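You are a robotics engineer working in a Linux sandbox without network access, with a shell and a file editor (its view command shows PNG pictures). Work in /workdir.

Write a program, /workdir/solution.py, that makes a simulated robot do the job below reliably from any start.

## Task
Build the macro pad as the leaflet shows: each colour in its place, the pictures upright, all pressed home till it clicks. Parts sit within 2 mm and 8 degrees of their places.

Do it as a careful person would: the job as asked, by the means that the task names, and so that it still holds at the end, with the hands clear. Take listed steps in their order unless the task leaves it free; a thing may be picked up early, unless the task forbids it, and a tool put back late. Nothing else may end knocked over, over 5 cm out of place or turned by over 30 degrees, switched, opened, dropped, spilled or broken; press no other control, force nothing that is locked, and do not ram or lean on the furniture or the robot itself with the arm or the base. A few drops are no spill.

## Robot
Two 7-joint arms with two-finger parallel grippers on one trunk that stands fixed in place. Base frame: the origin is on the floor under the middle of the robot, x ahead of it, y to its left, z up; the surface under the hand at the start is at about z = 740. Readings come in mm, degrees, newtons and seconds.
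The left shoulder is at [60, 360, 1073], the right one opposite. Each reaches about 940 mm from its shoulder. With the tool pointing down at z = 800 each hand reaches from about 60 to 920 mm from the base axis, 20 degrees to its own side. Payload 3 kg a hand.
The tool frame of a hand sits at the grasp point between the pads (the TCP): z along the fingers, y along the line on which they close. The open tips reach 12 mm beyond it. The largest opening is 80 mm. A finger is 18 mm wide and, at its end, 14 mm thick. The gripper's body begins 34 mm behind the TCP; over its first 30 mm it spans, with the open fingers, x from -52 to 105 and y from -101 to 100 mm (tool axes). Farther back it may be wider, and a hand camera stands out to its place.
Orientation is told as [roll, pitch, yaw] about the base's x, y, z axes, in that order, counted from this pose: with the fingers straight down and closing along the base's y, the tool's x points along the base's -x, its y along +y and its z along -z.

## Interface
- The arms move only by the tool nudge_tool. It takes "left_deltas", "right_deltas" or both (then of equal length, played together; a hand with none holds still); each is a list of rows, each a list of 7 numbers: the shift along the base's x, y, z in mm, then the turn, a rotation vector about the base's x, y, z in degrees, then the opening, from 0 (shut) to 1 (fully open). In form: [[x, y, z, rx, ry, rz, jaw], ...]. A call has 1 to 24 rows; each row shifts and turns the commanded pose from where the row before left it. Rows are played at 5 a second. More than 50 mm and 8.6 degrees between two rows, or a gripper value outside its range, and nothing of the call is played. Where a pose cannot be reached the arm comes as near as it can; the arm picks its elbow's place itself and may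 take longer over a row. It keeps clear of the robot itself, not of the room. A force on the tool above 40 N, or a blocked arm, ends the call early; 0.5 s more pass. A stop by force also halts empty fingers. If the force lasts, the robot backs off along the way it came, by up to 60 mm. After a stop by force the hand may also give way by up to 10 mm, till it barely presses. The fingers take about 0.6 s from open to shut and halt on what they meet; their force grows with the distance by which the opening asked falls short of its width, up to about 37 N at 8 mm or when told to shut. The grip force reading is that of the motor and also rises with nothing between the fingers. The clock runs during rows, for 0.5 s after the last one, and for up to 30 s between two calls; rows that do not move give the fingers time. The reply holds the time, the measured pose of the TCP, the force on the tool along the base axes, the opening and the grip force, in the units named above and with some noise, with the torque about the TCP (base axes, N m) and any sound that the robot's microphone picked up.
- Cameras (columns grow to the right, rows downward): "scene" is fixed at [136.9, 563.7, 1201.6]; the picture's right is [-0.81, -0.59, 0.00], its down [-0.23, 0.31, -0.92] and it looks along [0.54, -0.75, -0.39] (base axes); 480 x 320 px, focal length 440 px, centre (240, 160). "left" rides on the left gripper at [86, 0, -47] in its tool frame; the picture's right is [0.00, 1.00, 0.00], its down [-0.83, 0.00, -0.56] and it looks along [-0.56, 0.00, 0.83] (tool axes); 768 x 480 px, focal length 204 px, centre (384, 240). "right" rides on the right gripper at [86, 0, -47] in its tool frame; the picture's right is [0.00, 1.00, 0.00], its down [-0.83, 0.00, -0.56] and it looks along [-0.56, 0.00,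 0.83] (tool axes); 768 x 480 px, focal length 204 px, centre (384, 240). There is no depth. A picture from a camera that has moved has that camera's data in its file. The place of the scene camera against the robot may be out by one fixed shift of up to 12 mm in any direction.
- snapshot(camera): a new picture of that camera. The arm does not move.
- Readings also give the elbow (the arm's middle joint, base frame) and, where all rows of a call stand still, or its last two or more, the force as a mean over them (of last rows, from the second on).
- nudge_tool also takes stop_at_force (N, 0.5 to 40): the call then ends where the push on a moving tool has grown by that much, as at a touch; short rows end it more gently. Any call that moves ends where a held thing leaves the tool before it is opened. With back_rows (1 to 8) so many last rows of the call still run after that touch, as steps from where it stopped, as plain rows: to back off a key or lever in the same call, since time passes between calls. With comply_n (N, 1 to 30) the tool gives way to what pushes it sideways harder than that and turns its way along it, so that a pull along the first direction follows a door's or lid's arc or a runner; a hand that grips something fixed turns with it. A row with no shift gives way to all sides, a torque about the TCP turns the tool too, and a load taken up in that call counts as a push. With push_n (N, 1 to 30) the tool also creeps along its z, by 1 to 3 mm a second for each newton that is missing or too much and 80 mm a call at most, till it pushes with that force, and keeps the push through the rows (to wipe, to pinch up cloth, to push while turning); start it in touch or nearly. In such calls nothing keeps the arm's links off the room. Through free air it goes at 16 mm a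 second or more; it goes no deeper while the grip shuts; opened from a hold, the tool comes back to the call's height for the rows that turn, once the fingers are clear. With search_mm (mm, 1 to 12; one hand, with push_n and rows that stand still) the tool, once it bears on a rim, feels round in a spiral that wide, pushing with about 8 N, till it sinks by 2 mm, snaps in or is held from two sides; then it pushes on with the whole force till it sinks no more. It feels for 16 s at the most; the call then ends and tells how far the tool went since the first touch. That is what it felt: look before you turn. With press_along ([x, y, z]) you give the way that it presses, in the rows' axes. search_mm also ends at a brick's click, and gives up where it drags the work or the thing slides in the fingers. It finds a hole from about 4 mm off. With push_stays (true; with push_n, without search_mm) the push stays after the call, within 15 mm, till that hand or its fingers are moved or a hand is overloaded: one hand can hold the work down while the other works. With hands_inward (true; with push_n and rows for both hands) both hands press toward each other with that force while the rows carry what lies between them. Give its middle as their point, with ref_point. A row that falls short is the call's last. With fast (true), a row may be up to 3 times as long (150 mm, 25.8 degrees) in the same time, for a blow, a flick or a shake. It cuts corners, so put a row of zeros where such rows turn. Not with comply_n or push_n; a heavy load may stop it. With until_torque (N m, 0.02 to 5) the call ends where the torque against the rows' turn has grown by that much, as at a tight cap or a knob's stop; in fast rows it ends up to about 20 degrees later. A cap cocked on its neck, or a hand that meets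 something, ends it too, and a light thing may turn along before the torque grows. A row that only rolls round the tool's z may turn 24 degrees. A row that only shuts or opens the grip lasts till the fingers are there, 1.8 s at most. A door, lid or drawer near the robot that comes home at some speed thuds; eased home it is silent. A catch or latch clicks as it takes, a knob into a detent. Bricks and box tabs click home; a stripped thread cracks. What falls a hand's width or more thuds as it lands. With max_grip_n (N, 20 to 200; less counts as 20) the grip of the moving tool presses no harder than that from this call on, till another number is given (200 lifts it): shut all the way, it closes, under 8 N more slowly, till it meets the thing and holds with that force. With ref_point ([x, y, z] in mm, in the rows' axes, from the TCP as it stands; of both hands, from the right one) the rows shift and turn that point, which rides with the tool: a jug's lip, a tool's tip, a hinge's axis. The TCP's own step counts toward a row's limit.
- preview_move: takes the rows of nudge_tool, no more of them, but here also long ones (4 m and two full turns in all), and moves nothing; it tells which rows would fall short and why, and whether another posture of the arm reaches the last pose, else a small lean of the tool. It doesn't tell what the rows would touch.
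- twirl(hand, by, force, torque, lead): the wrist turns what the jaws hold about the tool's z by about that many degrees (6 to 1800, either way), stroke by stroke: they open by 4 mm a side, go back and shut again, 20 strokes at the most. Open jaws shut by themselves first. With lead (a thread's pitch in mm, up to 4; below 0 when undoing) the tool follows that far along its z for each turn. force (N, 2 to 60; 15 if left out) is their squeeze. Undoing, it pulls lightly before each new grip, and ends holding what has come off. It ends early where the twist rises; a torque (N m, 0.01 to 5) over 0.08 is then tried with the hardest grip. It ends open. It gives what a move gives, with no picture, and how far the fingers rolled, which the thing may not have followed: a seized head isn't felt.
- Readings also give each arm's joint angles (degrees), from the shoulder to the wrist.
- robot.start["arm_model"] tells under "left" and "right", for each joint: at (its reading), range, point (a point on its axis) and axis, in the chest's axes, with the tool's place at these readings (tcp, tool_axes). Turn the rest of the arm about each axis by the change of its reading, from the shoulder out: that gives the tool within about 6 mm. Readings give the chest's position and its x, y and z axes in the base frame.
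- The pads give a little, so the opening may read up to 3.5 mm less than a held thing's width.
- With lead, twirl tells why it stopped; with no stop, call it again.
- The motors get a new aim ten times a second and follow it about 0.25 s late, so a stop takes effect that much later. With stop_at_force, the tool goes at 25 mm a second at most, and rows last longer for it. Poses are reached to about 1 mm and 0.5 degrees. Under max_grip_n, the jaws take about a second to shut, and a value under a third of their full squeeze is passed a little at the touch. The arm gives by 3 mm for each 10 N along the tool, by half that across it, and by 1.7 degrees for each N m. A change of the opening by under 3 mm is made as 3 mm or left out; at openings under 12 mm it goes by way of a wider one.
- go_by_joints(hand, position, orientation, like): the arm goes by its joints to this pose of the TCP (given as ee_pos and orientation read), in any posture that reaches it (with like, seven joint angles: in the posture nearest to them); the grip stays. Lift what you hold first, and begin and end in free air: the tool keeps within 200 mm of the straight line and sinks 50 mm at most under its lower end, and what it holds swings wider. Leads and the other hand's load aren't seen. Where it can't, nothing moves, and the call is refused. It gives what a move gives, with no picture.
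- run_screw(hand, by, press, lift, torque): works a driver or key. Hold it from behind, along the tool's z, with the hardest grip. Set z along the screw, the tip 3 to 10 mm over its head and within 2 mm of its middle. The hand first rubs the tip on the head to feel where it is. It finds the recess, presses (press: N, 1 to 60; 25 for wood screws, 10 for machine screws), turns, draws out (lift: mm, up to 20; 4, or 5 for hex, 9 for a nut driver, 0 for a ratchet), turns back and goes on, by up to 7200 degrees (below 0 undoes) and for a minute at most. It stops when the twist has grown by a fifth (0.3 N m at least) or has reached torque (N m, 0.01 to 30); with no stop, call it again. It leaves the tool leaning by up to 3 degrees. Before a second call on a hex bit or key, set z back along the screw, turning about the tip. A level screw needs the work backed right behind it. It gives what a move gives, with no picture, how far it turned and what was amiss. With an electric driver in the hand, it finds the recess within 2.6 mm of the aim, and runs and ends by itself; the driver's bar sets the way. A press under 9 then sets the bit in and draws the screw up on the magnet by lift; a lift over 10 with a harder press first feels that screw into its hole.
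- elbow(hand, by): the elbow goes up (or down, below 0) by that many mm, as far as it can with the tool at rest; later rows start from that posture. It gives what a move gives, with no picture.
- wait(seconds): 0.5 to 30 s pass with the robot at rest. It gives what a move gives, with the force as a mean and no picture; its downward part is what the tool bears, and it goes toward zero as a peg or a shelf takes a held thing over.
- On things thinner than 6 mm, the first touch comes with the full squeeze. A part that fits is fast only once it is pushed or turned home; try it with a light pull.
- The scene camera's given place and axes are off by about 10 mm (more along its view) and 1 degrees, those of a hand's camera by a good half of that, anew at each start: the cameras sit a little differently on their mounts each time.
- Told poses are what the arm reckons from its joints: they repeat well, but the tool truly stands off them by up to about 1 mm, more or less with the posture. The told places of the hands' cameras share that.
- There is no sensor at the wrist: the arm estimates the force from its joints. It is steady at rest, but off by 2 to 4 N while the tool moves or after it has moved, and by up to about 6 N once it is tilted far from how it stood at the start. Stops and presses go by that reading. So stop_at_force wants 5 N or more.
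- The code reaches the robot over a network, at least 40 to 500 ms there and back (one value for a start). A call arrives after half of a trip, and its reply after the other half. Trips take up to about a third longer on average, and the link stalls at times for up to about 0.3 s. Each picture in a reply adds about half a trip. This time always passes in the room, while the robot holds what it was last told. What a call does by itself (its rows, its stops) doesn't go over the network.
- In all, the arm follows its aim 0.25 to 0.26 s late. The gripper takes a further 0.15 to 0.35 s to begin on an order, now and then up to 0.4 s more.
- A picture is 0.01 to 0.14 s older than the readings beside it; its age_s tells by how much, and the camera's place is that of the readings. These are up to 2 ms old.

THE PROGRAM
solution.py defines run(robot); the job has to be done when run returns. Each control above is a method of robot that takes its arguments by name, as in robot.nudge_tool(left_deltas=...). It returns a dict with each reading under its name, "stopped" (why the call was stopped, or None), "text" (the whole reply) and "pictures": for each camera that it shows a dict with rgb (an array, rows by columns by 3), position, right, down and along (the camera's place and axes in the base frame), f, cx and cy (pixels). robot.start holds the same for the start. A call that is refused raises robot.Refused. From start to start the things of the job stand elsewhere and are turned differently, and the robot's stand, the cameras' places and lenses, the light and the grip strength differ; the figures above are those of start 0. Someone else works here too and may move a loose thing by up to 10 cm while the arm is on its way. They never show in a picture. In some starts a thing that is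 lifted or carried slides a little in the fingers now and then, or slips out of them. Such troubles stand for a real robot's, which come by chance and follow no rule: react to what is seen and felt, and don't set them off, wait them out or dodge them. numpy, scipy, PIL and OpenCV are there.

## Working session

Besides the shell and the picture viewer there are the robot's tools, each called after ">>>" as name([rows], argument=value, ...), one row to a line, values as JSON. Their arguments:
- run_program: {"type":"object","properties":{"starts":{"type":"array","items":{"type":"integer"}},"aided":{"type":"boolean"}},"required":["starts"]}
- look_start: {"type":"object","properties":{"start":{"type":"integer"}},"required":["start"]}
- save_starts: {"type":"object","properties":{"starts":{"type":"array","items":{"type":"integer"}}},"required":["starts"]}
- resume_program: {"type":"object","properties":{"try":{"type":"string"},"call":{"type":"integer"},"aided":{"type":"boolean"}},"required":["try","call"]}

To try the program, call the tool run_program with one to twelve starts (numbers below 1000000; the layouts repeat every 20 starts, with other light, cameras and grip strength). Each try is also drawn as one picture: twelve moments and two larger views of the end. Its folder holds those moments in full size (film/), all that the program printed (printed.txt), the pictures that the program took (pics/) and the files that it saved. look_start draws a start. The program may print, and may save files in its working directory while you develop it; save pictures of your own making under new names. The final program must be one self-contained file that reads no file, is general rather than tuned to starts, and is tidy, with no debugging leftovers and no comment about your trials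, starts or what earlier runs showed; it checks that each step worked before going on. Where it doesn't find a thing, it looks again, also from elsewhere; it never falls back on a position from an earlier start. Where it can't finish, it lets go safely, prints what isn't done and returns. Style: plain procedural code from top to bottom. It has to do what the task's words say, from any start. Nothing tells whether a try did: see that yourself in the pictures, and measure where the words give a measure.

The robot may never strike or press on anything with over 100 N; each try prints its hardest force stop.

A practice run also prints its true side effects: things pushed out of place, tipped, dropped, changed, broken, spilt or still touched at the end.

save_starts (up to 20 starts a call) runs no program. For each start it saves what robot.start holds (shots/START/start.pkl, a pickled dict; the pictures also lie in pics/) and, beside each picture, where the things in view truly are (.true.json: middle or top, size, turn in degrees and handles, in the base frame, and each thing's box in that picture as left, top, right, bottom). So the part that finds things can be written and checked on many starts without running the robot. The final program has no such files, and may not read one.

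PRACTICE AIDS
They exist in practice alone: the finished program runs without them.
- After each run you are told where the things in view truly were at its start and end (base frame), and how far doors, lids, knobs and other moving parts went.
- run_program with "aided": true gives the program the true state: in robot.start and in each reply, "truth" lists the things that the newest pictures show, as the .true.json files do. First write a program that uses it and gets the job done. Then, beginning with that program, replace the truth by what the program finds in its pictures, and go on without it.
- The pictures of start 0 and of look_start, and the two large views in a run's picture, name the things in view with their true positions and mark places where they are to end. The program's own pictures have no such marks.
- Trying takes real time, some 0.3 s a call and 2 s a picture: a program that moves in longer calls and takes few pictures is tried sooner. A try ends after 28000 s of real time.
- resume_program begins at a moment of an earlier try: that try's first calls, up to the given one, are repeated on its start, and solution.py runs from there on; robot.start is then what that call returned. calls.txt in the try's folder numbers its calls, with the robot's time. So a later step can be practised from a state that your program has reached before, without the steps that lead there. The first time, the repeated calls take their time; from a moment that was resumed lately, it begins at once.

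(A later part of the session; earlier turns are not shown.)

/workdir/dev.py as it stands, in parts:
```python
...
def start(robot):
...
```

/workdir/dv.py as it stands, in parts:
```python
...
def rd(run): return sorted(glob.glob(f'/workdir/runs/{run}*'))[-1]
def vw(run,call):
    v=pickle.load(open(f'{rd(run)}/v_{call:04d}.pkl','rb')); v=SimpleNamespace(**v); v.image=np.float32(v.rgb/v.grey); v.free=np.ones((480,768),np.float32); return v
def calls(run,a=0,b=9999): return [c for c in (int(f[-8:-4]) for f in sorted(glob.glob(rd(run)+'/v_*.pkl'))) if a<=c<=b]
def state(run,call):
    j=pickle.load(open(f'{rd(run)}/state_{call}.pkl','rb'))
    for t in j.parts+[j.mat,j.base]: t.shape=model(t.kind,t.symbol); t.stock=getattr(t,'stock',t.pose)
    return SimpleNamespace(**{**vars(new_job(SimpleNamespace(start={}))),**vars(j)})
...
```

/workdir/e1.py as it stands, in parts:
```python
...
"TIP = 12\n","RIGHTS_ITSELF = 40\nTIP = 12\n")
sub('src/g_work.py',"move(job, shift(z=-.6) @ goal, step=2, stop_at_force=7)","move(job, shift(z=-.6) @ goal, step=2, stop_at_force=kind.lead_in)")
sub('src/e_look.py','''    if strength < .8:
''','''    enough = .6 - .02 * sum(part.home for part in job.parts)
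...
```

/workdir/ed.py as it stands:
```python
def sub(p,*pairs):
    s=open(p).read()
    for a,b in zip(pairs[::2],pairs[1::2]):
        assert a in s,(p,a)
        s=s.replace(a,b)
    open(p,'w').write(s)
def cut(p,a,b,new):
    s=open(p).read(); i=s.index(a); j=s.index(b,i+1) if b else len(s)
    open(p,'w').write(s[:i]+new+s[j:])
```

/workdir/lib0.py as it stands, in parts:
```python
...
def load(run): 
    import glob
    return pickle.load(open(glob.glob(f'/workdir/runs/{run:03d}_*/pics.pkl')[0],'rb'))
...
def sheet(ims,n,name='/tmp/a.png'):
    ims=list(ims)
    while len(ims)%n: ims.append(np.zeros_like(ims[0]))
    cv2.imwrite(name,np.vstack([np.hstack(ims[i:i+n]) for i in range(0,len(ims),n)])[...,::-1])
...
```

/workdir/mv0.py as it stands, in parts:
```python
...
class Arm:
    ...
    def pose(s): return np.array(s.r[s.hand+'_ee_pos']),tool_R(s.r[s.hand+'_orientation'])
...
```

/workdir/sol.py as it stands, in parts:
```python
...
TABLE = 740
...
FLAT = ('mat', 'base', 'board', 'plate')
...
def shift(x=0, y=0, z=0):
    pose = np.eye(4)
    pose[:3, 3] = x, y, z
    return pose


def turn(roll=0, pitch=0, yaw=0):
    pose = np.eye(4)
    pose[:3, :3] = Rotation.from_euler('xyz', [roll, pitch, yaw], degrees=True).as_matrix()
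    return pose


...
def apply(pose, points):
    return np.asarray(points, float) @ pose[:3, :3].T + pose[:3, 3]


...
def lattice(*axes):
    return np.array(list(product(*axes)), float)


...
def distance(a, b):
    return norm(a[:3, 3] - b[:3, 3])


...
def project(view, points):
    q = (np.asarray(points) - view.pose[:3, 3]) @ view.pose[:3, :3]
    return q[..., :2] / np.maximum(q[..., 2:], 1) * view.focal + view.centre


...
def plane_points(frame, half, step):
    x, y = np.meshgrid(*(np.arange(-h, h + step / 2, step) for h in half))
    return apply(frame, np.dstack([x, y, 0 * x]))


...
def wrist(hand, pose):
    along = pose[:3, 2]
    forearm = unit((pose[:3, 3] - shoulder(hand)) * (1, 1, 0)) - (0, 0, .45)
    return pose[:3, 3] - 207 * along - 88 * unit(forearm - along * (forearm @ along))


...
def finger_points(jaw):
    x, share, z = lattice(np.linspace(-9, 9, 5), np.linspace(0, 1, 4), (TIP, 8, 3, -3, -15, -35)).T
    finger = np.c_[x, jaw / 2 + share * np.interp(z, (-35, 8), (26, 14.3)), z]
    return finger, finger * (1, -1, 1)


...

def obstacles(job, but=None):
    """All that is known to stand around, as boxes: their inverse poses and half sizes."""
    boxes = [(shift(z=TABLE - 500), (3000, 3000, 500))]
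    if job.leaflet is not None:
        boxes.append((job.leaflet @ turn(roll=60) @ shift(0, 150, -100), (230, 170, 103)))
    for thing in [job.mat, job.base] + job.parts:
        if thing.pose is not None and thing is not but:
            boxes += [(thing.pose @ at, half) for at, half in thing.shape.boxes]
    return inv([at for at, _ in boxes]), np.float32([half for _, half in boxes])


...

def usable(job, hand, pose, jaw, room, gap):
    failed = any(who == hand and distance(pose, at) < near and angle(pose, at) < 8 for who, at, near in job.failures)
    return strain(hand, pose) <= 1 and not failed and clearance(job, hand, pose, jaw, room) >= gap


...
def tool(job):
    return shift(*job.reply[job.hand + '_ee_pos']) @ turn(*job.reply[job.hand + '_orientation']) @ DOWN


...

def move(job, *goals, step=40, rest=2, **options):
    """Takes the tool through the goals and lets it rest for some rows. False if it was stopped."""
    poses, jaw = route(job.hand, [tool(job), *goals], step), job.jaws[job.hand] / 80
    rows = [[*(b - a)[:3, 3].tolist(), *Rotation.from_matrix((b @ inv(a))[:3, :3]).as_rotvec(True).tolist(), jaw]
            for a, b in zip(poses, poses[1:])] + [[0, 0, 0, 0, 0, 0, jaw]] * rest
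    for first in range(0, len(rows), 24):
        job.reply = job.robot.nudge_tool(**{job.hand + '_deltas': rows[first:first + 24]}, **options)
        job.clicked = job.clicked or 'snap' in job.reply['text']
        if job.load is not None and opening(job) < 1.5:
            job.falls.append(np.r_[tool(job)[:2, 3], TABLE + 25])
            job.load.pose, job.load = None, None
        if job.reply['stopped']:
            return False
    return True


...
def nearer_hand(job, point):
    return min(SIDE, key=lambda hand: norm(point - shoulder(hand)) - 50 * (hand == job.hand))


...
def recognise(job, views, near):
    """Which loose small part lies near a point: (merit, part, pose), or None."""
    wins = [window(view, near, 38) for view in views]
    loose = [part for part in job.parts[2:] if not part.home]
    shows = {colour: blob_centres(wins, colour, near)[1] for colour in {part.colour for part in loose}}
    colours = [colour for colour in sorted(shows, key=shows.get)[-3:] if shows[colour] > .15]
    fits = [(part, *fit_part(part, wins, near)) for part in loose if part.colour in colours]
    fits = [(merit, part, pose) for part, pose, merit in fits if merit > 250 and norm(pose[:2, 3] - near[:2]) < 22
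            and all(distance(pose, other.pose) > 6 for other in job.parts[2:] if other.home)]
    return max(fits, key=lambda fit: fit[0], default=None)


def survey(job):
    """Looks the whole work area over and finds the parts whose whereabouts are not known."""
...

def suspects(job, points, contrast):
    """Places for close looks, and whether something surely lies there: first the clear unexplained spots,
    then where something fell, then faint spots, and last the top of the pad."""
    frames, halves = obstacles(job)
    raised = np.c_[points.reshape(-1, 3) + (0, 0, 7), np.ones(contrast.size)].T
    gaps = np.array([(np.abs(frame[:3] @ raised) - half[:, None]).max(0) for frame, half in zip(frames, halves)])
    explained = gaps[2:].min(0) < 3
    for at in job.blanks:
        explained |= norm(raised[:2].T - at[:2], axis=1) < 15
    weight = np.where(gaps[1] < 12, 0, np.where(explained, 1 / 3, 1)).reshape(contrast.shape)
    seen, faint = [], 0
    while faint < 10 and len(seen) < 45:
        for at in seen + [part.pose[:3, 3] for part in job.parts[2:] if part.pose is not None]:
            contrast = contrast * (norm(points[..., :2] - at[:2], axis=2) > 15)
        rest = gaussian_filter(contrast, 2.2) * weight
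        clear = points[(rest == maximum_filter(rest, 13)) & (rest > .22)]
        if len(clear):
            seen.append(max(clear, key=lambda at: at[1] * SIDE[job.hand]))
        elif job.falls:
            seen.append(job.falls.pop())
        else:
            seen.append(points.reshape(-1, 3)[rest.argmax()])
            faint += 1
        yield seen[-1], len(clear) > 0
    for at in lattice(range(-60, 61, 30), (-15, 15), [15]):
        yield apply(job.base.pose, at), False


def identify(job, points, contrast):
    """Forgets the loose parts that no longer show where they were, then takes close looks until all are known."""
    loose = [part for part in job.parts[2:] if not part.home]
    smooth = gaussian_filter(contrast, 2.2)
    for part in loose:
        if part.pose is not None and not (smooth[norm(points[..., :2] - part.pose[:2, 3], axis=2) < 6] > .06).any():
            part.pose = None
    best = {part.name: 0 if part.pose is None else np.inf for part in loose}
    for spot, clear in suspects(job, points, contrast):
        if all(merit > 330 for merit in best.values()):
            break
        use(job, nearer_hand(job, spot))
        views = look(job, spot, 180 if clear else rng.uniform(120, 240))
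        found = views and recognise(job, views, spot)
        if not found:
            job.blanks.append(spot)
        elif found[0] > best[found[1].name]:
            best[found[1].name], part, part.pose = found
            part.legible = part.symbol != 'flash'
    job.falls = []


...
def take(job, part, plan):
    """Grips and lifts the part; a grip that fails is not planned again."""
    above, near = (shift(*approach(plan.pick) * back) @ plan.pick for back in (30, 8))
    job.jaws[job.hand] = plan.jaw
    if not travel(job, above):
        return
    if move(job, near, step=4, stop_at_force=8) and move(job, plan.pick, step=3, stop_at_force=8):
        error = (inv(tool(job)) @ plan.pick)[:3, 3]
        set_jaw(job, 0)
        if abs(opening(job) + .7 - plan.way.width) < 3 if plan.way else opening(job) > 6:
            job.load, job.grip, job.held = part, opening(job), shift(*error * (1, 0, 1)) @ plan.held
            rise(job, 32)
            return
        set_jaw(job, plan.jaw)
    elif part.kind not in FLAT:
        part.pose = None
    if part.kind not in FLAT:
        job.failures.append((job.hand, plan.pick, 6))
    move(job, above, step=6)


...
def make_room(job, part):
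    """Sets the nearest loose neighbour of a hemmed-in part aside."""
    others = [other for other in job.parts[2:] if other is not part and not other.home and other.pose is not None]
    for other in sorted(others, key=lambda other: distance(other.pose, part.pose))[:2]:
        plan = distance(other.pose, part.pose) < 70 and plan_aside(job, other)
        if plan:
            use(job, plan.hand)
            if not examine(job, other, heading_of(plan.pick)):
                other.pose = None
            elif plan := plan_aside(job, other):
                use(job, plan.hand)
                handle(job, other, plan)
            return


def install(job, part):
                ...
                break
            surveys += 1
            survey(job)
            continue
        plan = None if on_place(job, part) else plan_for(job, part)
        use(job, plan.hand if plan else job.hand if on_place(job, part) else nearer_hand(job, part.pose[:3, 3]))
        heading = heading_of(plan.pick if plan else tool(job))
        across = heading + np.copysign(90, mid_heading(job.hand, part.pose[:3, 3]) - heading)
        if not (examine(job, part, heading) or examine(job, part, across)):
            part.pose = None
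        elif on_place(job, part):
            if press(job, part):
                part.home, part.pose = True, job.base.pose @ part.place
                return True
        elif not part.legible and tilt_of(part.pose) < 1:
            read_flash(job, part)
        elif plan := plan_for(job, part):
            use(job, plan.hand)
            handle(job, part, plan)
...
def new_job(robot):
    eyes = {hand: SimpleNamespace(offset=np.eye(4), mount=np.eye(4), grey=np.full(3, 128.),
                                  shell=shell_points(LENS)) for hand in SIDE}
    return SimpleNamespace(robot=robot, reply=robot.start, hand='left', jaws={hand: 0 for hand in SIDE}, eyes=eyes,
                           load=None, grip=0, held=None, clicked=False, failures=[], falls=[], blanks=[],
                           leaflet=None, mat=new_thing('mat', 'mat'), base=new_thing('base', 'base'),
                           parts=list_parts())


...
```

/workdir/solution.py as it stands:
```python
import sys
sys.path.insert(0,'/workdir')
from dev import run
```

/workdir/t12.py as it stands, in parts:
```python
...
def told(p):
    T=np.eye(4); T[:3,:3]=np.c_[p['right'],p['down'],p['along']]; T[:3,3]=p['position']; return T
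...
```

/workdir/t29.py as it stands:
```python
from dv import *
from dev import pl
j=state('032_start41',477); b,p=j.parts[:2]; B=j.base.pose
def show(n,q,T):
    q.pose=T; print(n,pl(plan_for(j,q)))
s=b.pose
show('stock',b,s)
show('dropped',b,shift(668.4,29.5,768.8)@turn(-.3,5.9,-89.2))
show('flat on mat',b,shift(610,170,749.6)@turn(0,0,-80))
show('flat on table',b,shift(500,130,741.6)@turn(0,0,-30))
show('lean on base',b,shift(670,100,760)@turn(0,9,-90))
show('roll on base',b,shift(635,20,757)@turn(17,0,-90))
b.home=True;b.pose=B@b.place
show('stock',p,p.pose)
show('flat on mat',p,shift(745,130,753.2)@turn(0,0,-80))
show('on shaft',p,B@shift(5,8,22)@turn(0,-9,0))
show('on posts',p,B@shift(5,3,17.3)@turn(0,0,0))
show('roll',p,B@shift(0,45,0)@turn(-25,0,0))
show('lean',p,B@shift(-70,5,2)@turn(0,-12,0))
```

```bash
cd /workdir; V=2 ./L 033 872 1080 | cut -c1-200; V=1 ./L 033 1391 1420 | cut -c1-200
```

```text
033_start41 
872 press True Fmax 11.4
872 install ==== green switch (cpu 60, pics 95)
876 examine True green switch [685.7 -77.9 756.5] h95.0 t0 on_place False off | err [-0.3 -0.9 -0.5] yaw 94.0 tilt 0 m530
876 handle green switch right rpy[0. -0. 50.] at[683.1 -81. 767.4] jaw25 cost1.6 DIRECT spin45 d2.6 s-4
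880 fit_flat switch plate [679.3 19.7 770.7] h-90.1 t0 s0.92
880 locate_pad True [679.3 19.7 760.] h-90.1 t0 | err [-0.7 -0.3 0.] yaw -90.0 tilt 0
883 STOP stopped in row 4 ( touch; the [-0.4 1.2 2.8] [683. -80.4 771.9]
884 take False w24.8
884 survey start
924 recognise at [796. 439. 751.] None
928 recognise at [820. 423. 751.] None
932 recognise at [852. 403. 751.] None
936 recognise at [836. 413. 751.] None
940 recognise at [872. 391. 751.] None
944 recognise at [912. 261. 751.] None
948 recognise at [752. 253. 751.] black flash keycap m326 [740.3 244.3 750.6] h178.5 t112 | err [22.3 483.3 -2.4] yaw 25.0 tilt 0
952 recognise at [656. 251. 751.] None
956 recognise at [324. 209. 751.] None
960 recognise at [330. 227. 751.] None
964 recognise at [302. 205. 751.] None
968 recognise at [298. 227. 751.] None
972 recognise at [752. 193. 751.] None
976 recognise at [654. 191. 751.] None
980 recognise at [320. 187. 751.] None
984 recognise at [714. 99. 751.] None
989 recognise at [648. -61. 751.] None
993 recognise at [816. -251. 751.] None
997 recognise at [336. -191. 751.] None
1001 recognise at [688. -75. 751.] green switch m533 [685.9 -77.6 756.3] h93.5 t0 | err [-0.1 -0.6 -0.7] yaw 94.0 tilt 0
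1001 survey missing []
1005 examine True green switch [685.7 -77.5 756.4] h4.4 t0 on_place False off | err [-0.3 -0.5 -0.6] yaw 94.0 tilt 0 m520
1005 handle green switch right rpy[-0. 0. 94.] at[685.7 -77.5 765.9] jaw25 cost-2.4 ASIDE pitch0
1009 set_jaw 14.7
1011 take True w14.7
1013 put_in_place | err [-0.5 -1.2 -0.5] yaw -177.0 tilt 1
1015 STOP stopped in row 6 ( touch; the [-0.4 2.1 1.8] [530. 0.2 757.3]
1015 let_go dz -26.3 [530. 0.2 757.3] h-177.2 t180 w14.7 F[-0.4 2.1 1.8]
1023 examine True green switch [529.1 0.6 748.6] h93.7 t0 on_place False off | err [-0.9 -0.4 -0.4] yaw -177.0 tilt 0 m472
1023 handle green switch right rpy[-0. -0. 139.] at[526.1 3.2 759.5] jaw31 cost-1.4 DIRECT spin225 d2.6 s4
1028 fit_flat switch plate [679.6 19.4 770.] h-90.0 t0 s0.84
1028 locate_pad True [679.6 19.4 760.] h-90.0 t0 | err [-0.4 -0.6 0.] yaw -90.0 tilt 0
1032 set_jaw 21.0
1034 take True w21.0
1036 put_in_place | err [-1. 0.8 -0.] yaw 180.0 tilt 1
1038 STOP stopped in row 9 ( touch; the [-0.8 0.1 2.7] [663.1 68.7 787.3]
1040 put_in_place NOT-SEATED
1042 put_in_place | err [0.9 0.1 -0.2] yaw 87.0 tilt 1
1044 let_go dz -24.5 [531.4 2.1 759.9] h42.8 t180 w21.0 F[0.7 1.8 3.2]
1051 examine True green switch [528. -1.8 748.5] h-2.4 t0 on_place False off | err [-0. -0.8 -0.5] yaw 88.0 tilt 0 m518
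1051 handle green switch right rpy[-0. 0. 133.] at[525.3 1.2 759.4] jaw31 cost-1.4 DIRECT spin225 d2.6 s4
1055 fit_flat switch plate [679.5 19.5 769.8] h-90.2 t0 s0.84
1055 locate_pad True [679.5 19.5 760.] h-90.2 t0 | err [-0.5 -0.5 0.] yaw -90.0 tilt 0
1059 set_jaw 21.0
1061 take True w21.0
1063 put_in_place | err [-0.4 -1.3 -0.6] yaw 89.0 tilt 1
1065 let_go dz -0.7 [662.4 68.3 783.3] h135.0 t180 w21.0 F[1. -1.3 3.1]
1072 fit_flat switch plate [679.5 19.5 770.] h-90.0 t0 s0.80
1072 locate_pad True [679.5 19.5 760.] h-90.0 t0 | err [-0.5 -0.5 0.] yaw -90.0 tilt 0
1072 examine True green switch [664.7 65.4 772.9] h0.3 t0 on_place True off [0.1 0.2 0.9] | err [-0.3 -0.6 -0.1] yaw 89.0 tilt 0 m509
1078 heard: snap [1.8 3. 9.4] [664.1 65.1 793.2]
033_start41 
1391 press True Fmax 15.5
1391 install ==== volume knob (cpu 142, pics 233)
1395 examine False volume knob [826. -80.6 748.2] h2.4 t0 on_place False off | err [-1. -0.6 0.2] yaw 77.0 tilt 0 m200
1399 examine True volume knob [825.5 -80. 750.6] h27.6 t0 on_place False off | err [-1.5 0. 2.6] yaw 77.0 tilt 0 m293
1399 handle volume knob right rpy[-0. -12. -2.] at[823.8 -79.9 760.4] jaw32 cost-1.7 ASIDE pitch-12
1403 set_jaw 22.0
1405 take True w22.0
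1408 put_in_place | err [0.7 -1.2 2.3] yaw -98.0 tilt 0
1410 STOP stopped in row 5 ( touch; the [-0.5 0.6 3.] [531.3 -0.1 761.2]
1410 let_go dz -30.3 [531.3 -0.1 761.2] h-177.2 t168 w22.0 F[-0.5 0.6 3.]
1417 examine True volume knob [528.6 -0.5 748.7] h-3.9 t0 on_place False off | err [-0.4 -1.5 0.7] yaw -97.0 tilt 0 m554
1417 handle volume knob right rpy[-0. 0. 86.] at[528.6 -0.5 758.7] jaw32 cost-4.0 DIRECT spin180 d4 s0
```

View /workdir/runs/033_start41/film.png

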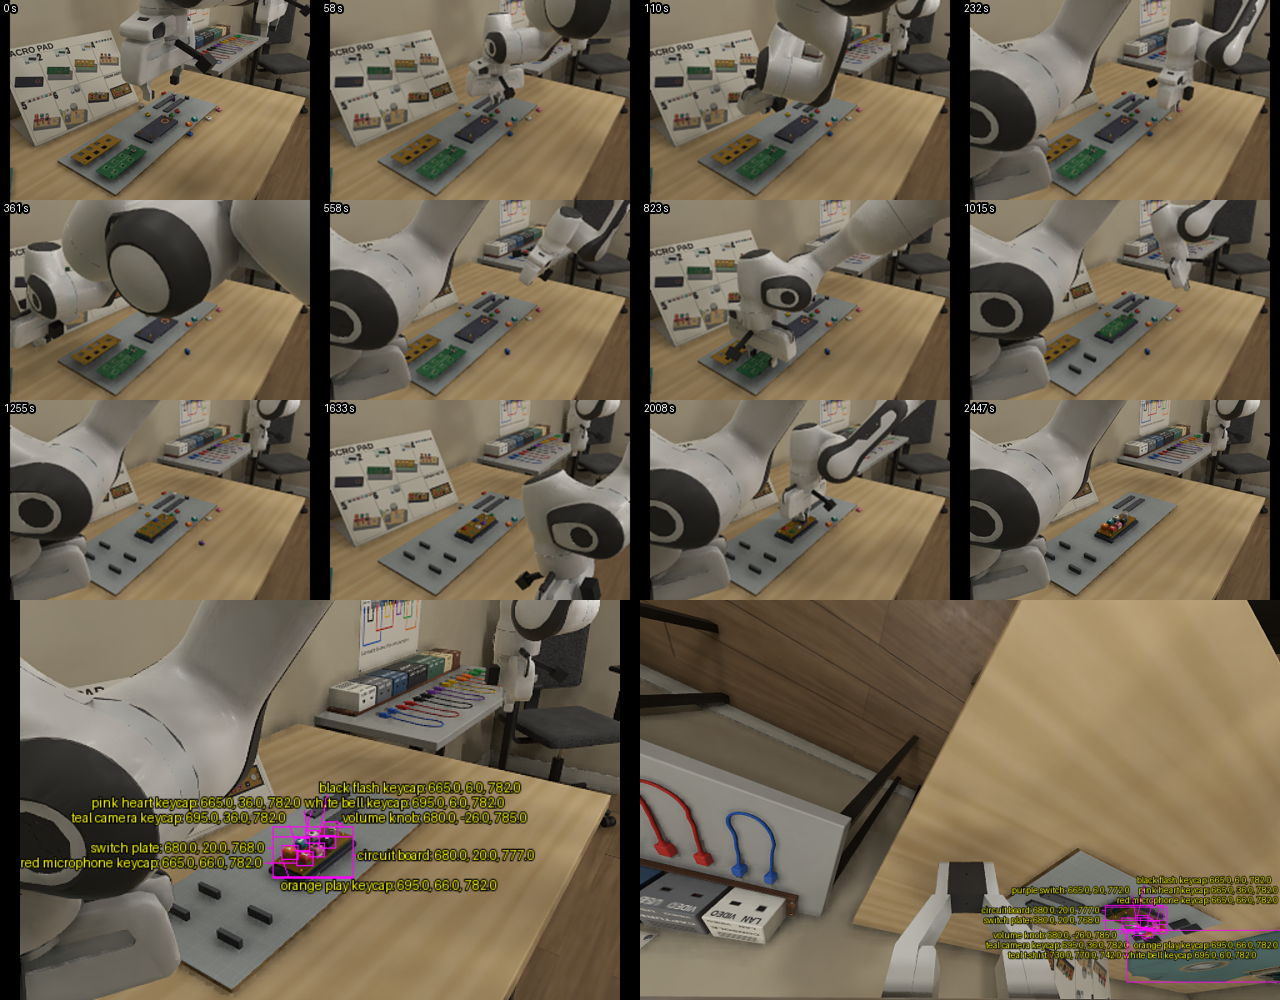

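```bash
cd /workdir; python3 - <<'E'
from ed import *
cut('src/d_hand.py','def obstacles','def usable','''def boxes_of(things):
    return [(thing.pose @ at, half) for thing in things if thing.pose is not None for at, half in thing.shape.boxes]


def room_of(boxes):
    """Boxes, given by pose and half sizes, in the form that gaps() takes."""
    return np.float32(inv([at for at, _ in boxes])[:, :3]), np.float32([half for _, half in boxes])


def obstacles(job, but=None):
    """All that is known to stand around."""
    boxes = [(shift(z=TABLE - 500), (3000, 3000, 500))]
    if job.leaflet is not None:
        boxes.append((job.leaflet @ turn(roll=60) @ shift(0, 150, -100), (230, 170, 103)))
    return room_of(boxes + boxes_of(thing for thing in [job.mat, job.base] + job.parts if thing is not but))


def gaps(room, points):
    """How far each point is outside each box."""
    frames, halves = room
    return (np.abs(frames @ np.float32(np.c_[points, np.ones(len(points))].T)) - halves[:, :, None]).max(1)


def clearance(job, hand, pose, jaw, room, *load):
    """The least gap between the obstacles in room and the hand at this pose, with the points of its load."""
    points = apply(pose, np.vstack([*finger_points(jaw), job.eyes[hand].shell, *load]))
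    return gaps(room, np.vstack([points, wrist(hand, pose) - (0, 0, 68)])).min()


''')
sub('src/d_hand.py','''            job.falls.append(np.r_[tool(job)[:2, 3], TABLE + 25])
            job.load.pose, job.load = None, None
''','''            lose(job, job.load, tool(job))
''','''def move(job''','''def lose(job, part, last_seen):
    """Notes that a part has to be searched for, and where to begin."""
    job.hints.append(np.r_[last_seen[:2, 3], TABLE + 20])
    part.pose = job.load = None


def move(job''')
sub('src/e_look.py','''    fits = [(merit, part, pose) for part, pose, merit in fits if merit > 250 and norm(pose[:2, 3] - near[:2]) < 22
            and all(distance(pose, other.pose) > 6 for other in job.parts[2:] if other.home)]
''','''    taken = room_of(boxes_of([job.mat, job.base]) + [(part.pose, (3, 3, 3)) for part in job.parts[2:] if part.home])
    fits = [(merit, part, pose) for part, pose, merit in fits
            if merit > 250 and norm(pose[:2, 3] - near[:2]) < 22 and gaps(taken, [pose[:3, 3]]).min() > 2]
''')
cut('src/e_look.py','def suspects','def identify','''def remoteness(job, at):
    """Ranks the places to search: near where a part was lost, or else near the mat and the working hand."""
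    if job.hints:
        return min(norm(at - hint) for hint in job.hints)
    off_mat = gaps(room_of(boxes_of([job.mat])), [at]).min()
    return norm(at[:2] - tool(job)[:2, 3]) + 10 * max(off_mat - 60, 0) + 100 * (nearer_hand(job, at) != job.hand)


def suspects(job, points, contrast):
    """Places for close looks, and whether something clearly shows there: first the clear unexplained spots,
    then where something was lost, then faint spots, and last the top of the pad."""
    apart = gaps(obstacles(job), points.reshape(-1, 3) + (0, 0, 7)).reshape(-1, *contrast.shape)
    explained = apart[2:].min(0) < 3
    for at in job.blanks:
        explained |= norm(points[..., :2] - at[:2], axis=2) < 15
    weight = np.where(apart[1] < 12, 0, np.where(explained, 1 / 3, 1))
    seen, faint = [], 0
    while faint < 10 and len(seen) < 45:
        for at in seen + [part.pose[:3, 3] for part in job.parts[2:] if part.pose is not None]:
            contrast = contrast * (norm(points[..., :2] - at[:2], axis=2) > 15)
        rest = gaussian_filter(contrast, 2.2) * weight
        clear = points[(rest == maximum_filter(rest, 13)) & (rest > .22)]
        if len(clear):
            seen.append(min(clear, key=lambda at: remoteness(job, at)))
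        elif job.hints:
            seen.append(job.hints.pop())
        else:
            seen.append(points.reshape(-1, 3)[rest.argmax()])
            faint += 1
        yield seen[-1], len(clear) > 0
    for at in lattice(range(-60, 61, 30), (-15, 15), [15]):
        yield apply(job.base.pose, at), False


''')
sub('src/e_look.py','''.any():
            part.pose = None
''','''.any():
            lose(job, part, part.pose)
''','job.falls = []','job.hints = []')
sub('src/g_work.py','''    elif part.kind not in FLAT:
        part.pose = None
    if part.kind not in FLAT:
        job.failures.append((job.hand, plan.pick, 6))
''','''    if part.kind not in FLAT:
        if any(distance(at, plan.pick) < 15 for _, at, _ in job.failures):
            lose(job, part, part.pose)
        job.failures.append((job.hand, plan.pick, 6))
''','"""Grips and lifts the part; a grip that fails is not planned again."""','"""Grips and lifts the part. A grip that fails is not planned again; a second one calls for a new survey."""',
'                other.pose = None\n','                lose(job, other, other.pose)\n',
'''across)):
            part.pose = None
''','''across)):
            lose(job, part, part.pose)
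''','falls=[]','hints=[]')
E
sh build.sh; head -5 runs/033_start41/calls.txt | cut -c1-400; tail -3 runs/033_start41/calls.txt | cut -c1-300; ls runs/033_start41/pics | head -4; python3 -m pyflakes sol.py 2>&1 | head; cat t22.py | head -30
```

```text
1 7.6 s nudge_tool
2 11.4 s nudge_tool
3 14.2 s nudge_tool
4 14.3 s snapshot
5 19.3 s nudge_tool
1449 2441.3 s nudge_tool
1450 2442.9 s nudge_tool
1451 2446.7 s nudge_tool
1000_left.json
1000_left.png
1002_left.json
1002_left.png
python3.13: No module named pyflakes
from dv import *
import sol,time
def go(run,st,a,b,forget):
    job=state(run,st); job.falls=[]; job.failures=[]; job.hand='left'
    job.reply={'left_ee_pos':[500,200,900],'left_orientation':[0,0,0]}
    cs=calls(run,a,b)[:12]; views=[vw(run,c) for c in cs]
    for v in views:
        for points in (*finger_points(0), lattice((-26, 26), (-105, 105), (-30, -50))):
            cv2.fillConvexPoly(v.free, cv2.convexHull(np.int32(project(v, apply(v.tool, points)))), 0)
        v.free = cv2.erode(v.free, np.ones((21, 21)))
    t=time.time(); pts,con=oddness(views,job.mat.pose)
    true={p.name:p.pose for p in job.parts[2:] if not p.home and p.pose is not None}
    for p in job.parts[2:]:
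        if not p.home: p.pose=None
    for k,(at,clear) in enumerate(suspects(job,pts,con)):
        n=min(true,key=lambda n:norm(true[n][:2,3]-at[:2])); d=norm(true[n][:2,3]-at[:2])
        if d<18:
            next(p for p in job.parts if p.name==n).pose=true[n]
        print(at[:2].round(),'C' if clear else 'f',n[:10] if d<30 else '',round(d) if d<30 else '',end=' | ')
        if k>24: break
    print('\n',cs,time.time()-t)
    return np.uint8(np.clip(con/.6,0,1)*255)
a=go('020_start47',146,48,100,1); b=go('014',137,48,100,1); c=go('020_start47',773,631,666,1)
cv2.imwrite('/tmp/a.png',np.hstack([a,b,c]))
```

```bash
cd /workdir; cp solution.py wrapper.py; cp sol.py solution.py; python3 t29.py | head -2
```

```text
stock left rpy[  0.   0. -90.] at[652.5 214.2 772. ] jaw68 cost-2.3 DIRECT spin0 d2.3 s0
dropped left rpy[ -0.   6. -89.] at[668.5  28.6 777.7] jaw68 cost-2.3 DIRECT spin0 d2.3 s0
```

>>> run_program(starts=[43])

```text
start 43: the program ran to its end; ended at 1317 s after 779 calls; force stops 0; side effects: none; picture: runs/034_start43/film.png
truly, at the start (base frame, mm): circuit board middle [653.0, 215.0, 775.0], turned -90.0 degrees; switch plate middle [751.0, 215.0, 761.0], turned -90.0 degrees; volume knob middle [826.0, -98.0, 748.0], turned -111.0 degrees; red switch middle [723.0, -234.0, 756.0], turned -63.0 degrees; orange play keycap middle [576.0, 45.0, 745.0], turned -29.0 degrees; yellow switch middle [774.0, -61.0, 757.0], turned 113.0 degrees; teal camera keycap middle [619.0, 26.0, 753.0], turned -128.0 degrees; blue switch middle [646.0, 119.0, 757.0], turned -9.0 degrees; white bell keycap middle [598.0, -213.0, 753.0], turned 23.0 degrees; green switch middle [679.0, -180.0, 757.0], turned 158.0 degrees; red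 microphone keycap middle [809.0, -237.0, 753.0], turned 18.0 degrees; white switch middle [579.0, -64.0, 749.0], turned -17.0 degrees; pink heart keycap middle [626.0, -88.0, 753.0], turned 104.0 degrees; purple switch middle [742.0, 122.0, 757.0], turned 40.0 degrees; black flash keycap middle [607.0, -159.0, 753.0], turned 88.0 degrees; macro pad base middle [680.0, 20.0, 760.0], turned -90.0 degrees
truly, at the end (base frame, mm): circuit board middle [680.0, 20.0, 777.0], turned -90.0 degrees; switch plate middle [680.0, 20.0, 768.0], turned -90.0 degrees; volume knob middle [680.0, -26.0, 785.0], turned 147.0 degrees; red switch middle [695.0, 66.0, 772.0], turned 89.0 degrees; orange play keycap middle [695.0, 66.0, 782.0], turned -91.0 degrees; yellow switch middle [695.0, 36.0, 772.0], turned 90.0 degrees; teal camera keycap middle [695.0, 36.0, 782.0], turned -91.0 degrees; blue switch middle [695.0, 6.0, 772.0], turned 0.0 degrees; green switch middle [665.0, 66.0, 772.0], turned 180.0 degrees; red microphone keycap middle [665.0, 66.0, 782.0], turned -90.0 degrees; white switch middle [665.0, 36.0, 772.0], turned 180.0 degrees; pink heart keycap middle [665.0, 36.0, 782.0], turned -90.0 degrees; purple switch middle [665.0, 6.0, 772.0], turned 0.0 degrees; black flash keycap middle [665.0, 6.0, 782.0], turned -90.0 degrees; teal t-shirt middle [730.0, 770.0, 742.0], its own corners (two of the hem, then the upper outer ends) [[362.0, 1019.0, 742.0], [363.0, 521.0, 742.0], [912.0, 408.0, 741.0], [911.0, 1133.0, 741.0]], the middle of its top edge [1043.0, 771.0, 742.0], 100% lying open; blue lead middle [870.0, -761.0, 743.0]
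The macro pad is built, with every part pressed home.
```

```bash
cd /workdir; ls runs/034_start43/film; python3 - <<'E'
import glob,cv2,json,numpy as np
fs=sorted(glob.glob('runs/034_start43/pics/*.png'),key=lambda f:int(f.split('/')[-1].split('_')[0]))
print(fs[-3:]); ims=[cv2.imread(f) for f in fs[-2:]]
cv2.imwrite('/tmp/a.png',np.hstack([cv2.resize(i[120:360,224:544],None,fx=2,fy=2,interpolation=cv2.INTER_CUBIC) for i in ims]))
E
```

```text
00_0s.png
01_39s.png
02_92s.png
03_134s.png
04_220s.png
05_307s.png
06_474s.png
07_647s.png
08_799s.png
09_935s.png
10_1155s.png
11_1317s.png
['runs/034_start43/pics/808_right.png', 'runs/034_start43/pics/823_right.png', 'runs/034_start43/pics/825_right.png']
```

View /tmp/a.png

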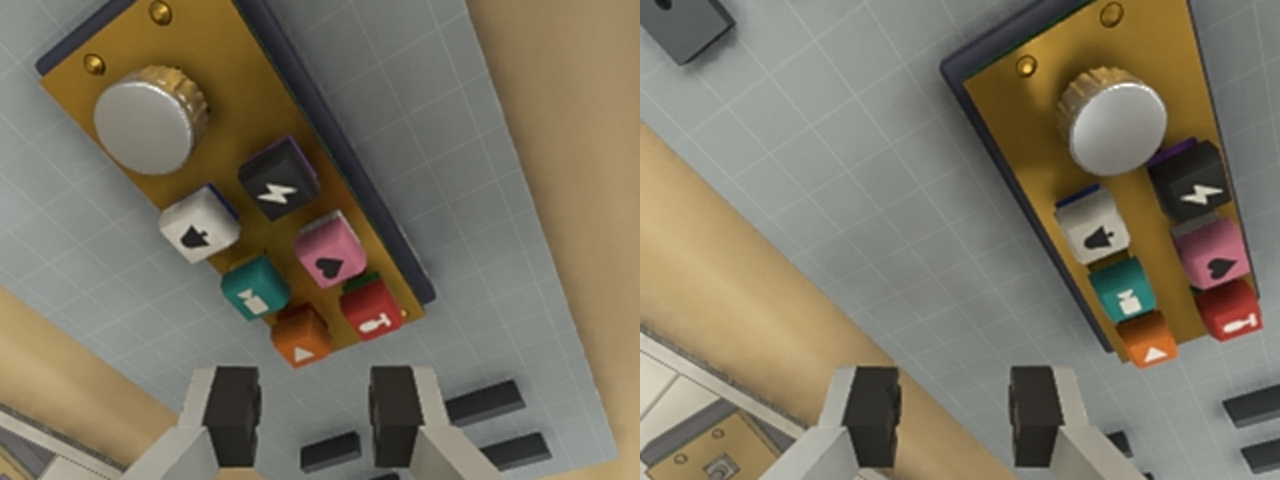

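```bash
cd /workdir; cp wrapper.py solution.py; ls shots | tr '\n' ' '; ls shots/22 shots/22/pics; python3 - <<'E'
import pickle,cv2,numpy as np
from sol import *
from lib0 import sheet
LEAF=pickle.load(open('dev/leaf.pkl','rb')); ims=[]
for s in range(22,42):
    st=pickle.load(open(f'shots/{s}/start.pkl','rb')); best=None
    sh=st['pictures']['scene']; told=np.eye(4); told[:3]=np.c_[sh['right'],sh['down'],sh['along'],sh['position']]
    v=SimpleNamespace(pose=told,focal=sh['f'],centre=np.array([sh['cx'],sh['cy']])-.5)
    P=plane_points(LEAF[s]@turn(roll=60)@shift(0,140,0),(230,150),1.2)[::-1]
    ims.append(cv2.remap(np.array(sh['rgb']),np.float32(project(v,P)),None,cv2.INTER_CUBIC))
sheet(ims,5)
E
```

```text
0 1 10 11 12 13 14 15 16 17 18 19 2 3 4 5 6 7 8 9 ls: cannot access 'shots/22': No such file or directory
ls: cannot access 'shots/22/pics': No such file or directory
Traceback (most recent call last):
  File "<stdin>", line 6, in <module>
FileNotFoundError: [Errno 2] No such file or directory: 'shots/22/start.pkl'
```

View /tmp/a.png

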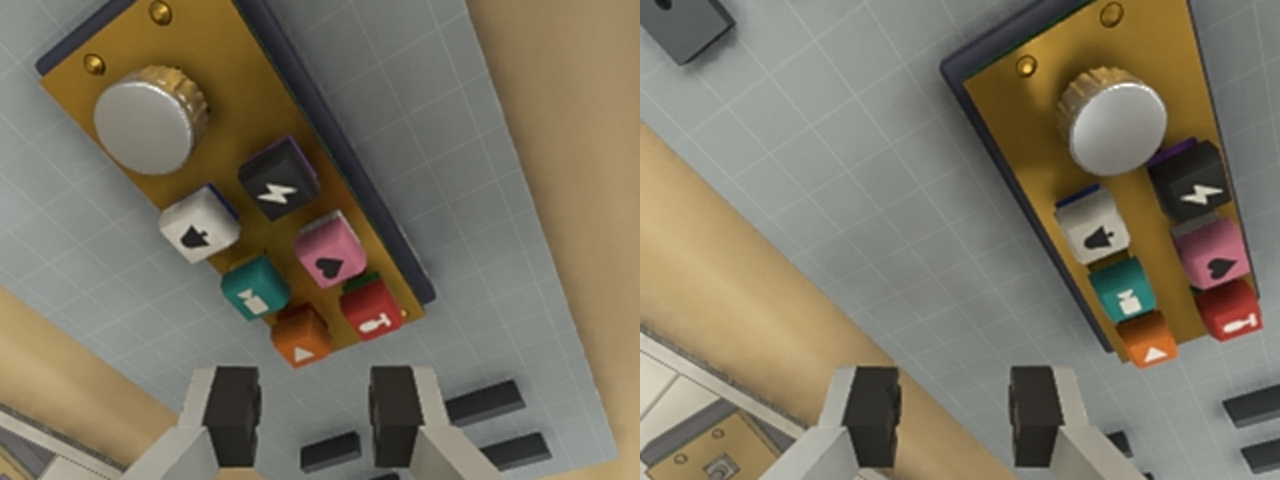

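```bash
cd /workdir; python3 - <<'E'
import pickle,cv2,numpy as np
from sol import *
from lib0 import sheet
LEAF=pickle.load(open('dev/leaf.pkl','rb')); ims=[]
for s in range(20):
    st=pickle.load(open(f'shots/{s}/start.pkl','rb'))
    sh=st['pictures']['scene']; told=np.eye(4); told[:3]=np.c_[sh['right'],sh['down'],sh['along'],sh['position']]
    v=SimpleNamespace(pose=told,focal=sh['f'],centre=np.array([sh['cx'],sh['cy']])-.5)
    P=plane_points(LEAF[s+20 if s>1 else s+40]@turn(roll=60)@shift(0,140,0),(230,150),1.2)[::-1]
    ims.append(cv2.remap(np.array(sh['rgb']),np.float32(project(v,P)),None,cv2.INTER_CUBIC))
sheet(ims,5)
E
```

```text
(no output)
```

View /tmp/a.png

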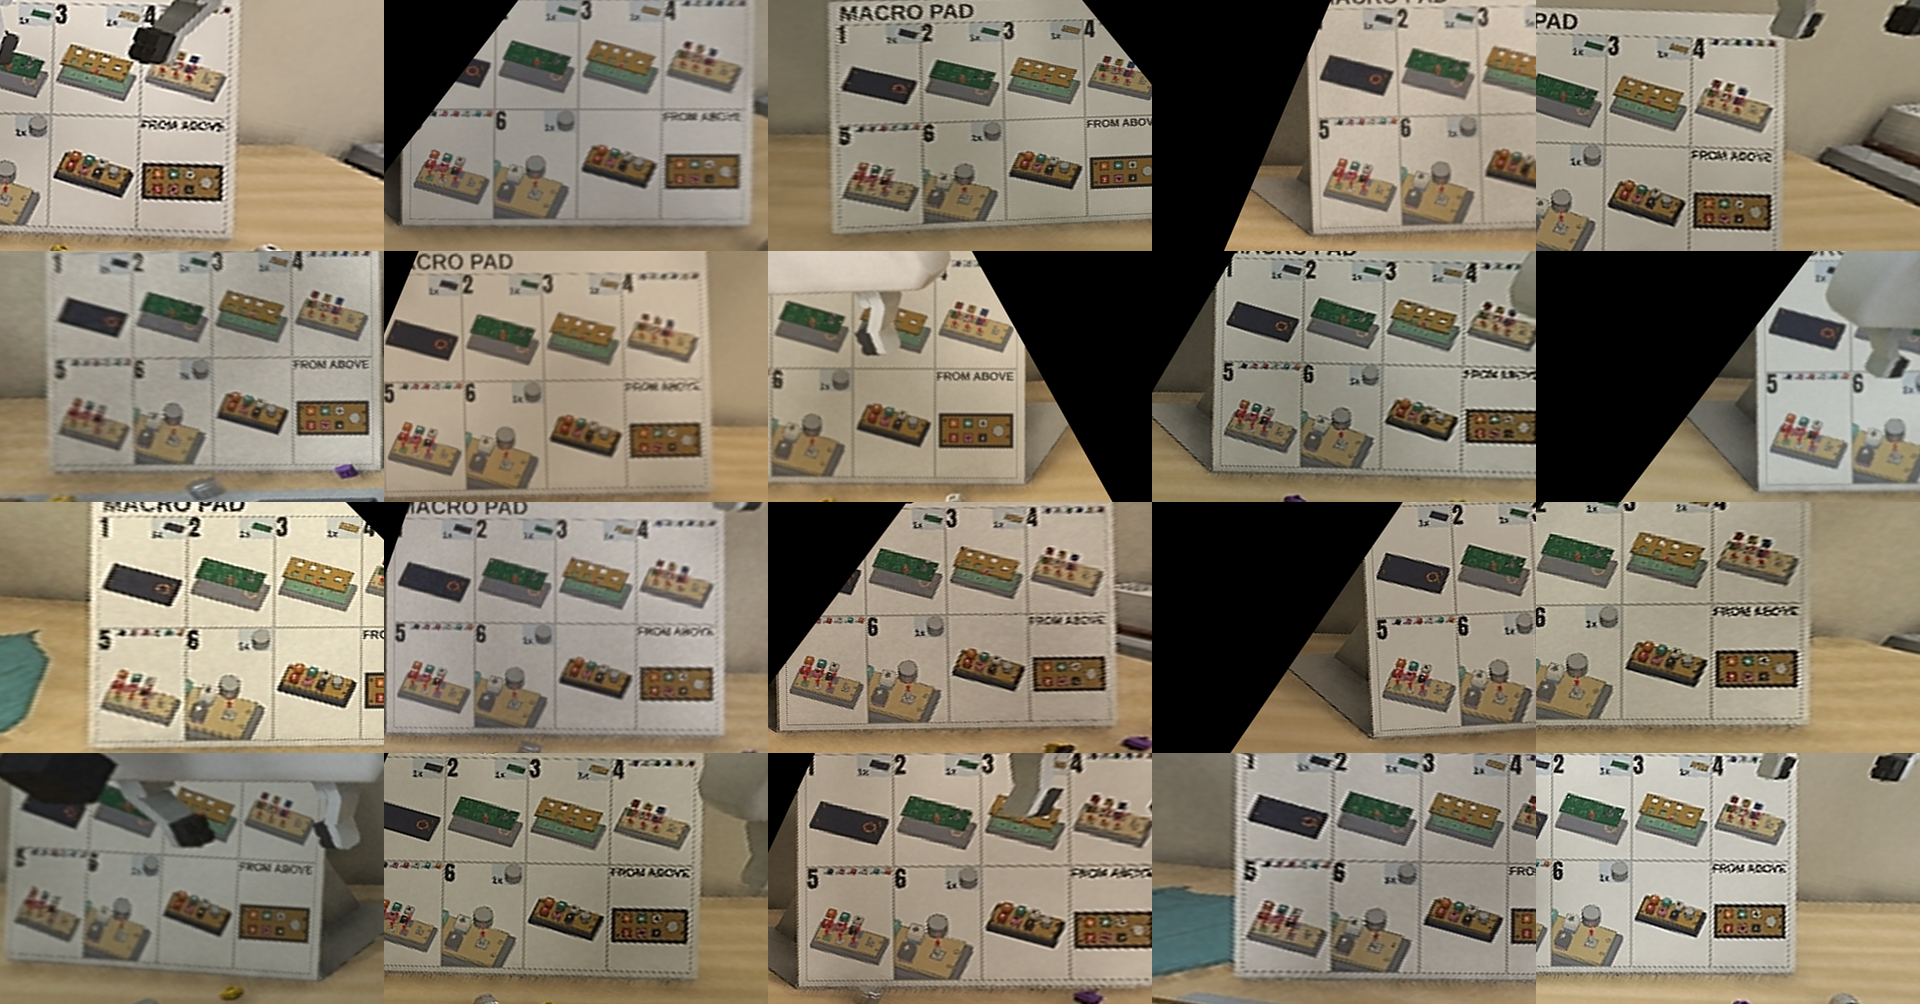

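```bash
cd /workdir; grep -h find_leaflet runs/0[23]*/log.txt | cut -c12-; python3 - <<'E'
from dv import *
import json
ims=[]
for R,st in (('032_start41',477),('032_start49',962),('021_start42',257),('020_start47',146)):
    j=state(R,st); d=rd(R)
    cs=calls(R,45,100); vs=[vw(R,c) for c in cs]
    F=j.leaflet@turn(roll=60)@shift(0,100,0)
    P=plane_points(F,(400,130),1.5)[::-1]
    sc=[((np.abs(project(v,P[::10,::10])-v.centre)<v.centre).all(-1)&((P[::10,::10]-v.pose[:3,3])@v.pose[:3,2]>0)).mean() for v in vs]
    for k in np.argsort(sc)[-2:]:
        im=cv2.remap(vs[k].rgb,np.float32(project(vs[k],P)),None,cv2.INTER_LINEAR)
        for x in (-210,210): cv2.line(im,(int((x+400)/1.5),0),(int((x+400)/1.5),300),(255,0,0),1)
        cv2.line(im,(0,int(230/1.5)),(600,int(230/1.5)),(255,0,0),1)
        ims.append(im)
sheet(ims,2)
E
```

```text
find_leaflet [ 796.6 -186.6  740. ] h-96.0 t0
find_leaflet [913.4 -76.4 740. ] h-85.0 t0
find_leaflet [896.3  99.2 740. ] h-98.0 t0
find_leaflet [796.9 -58.4 740. ] h-84.0 t0
```

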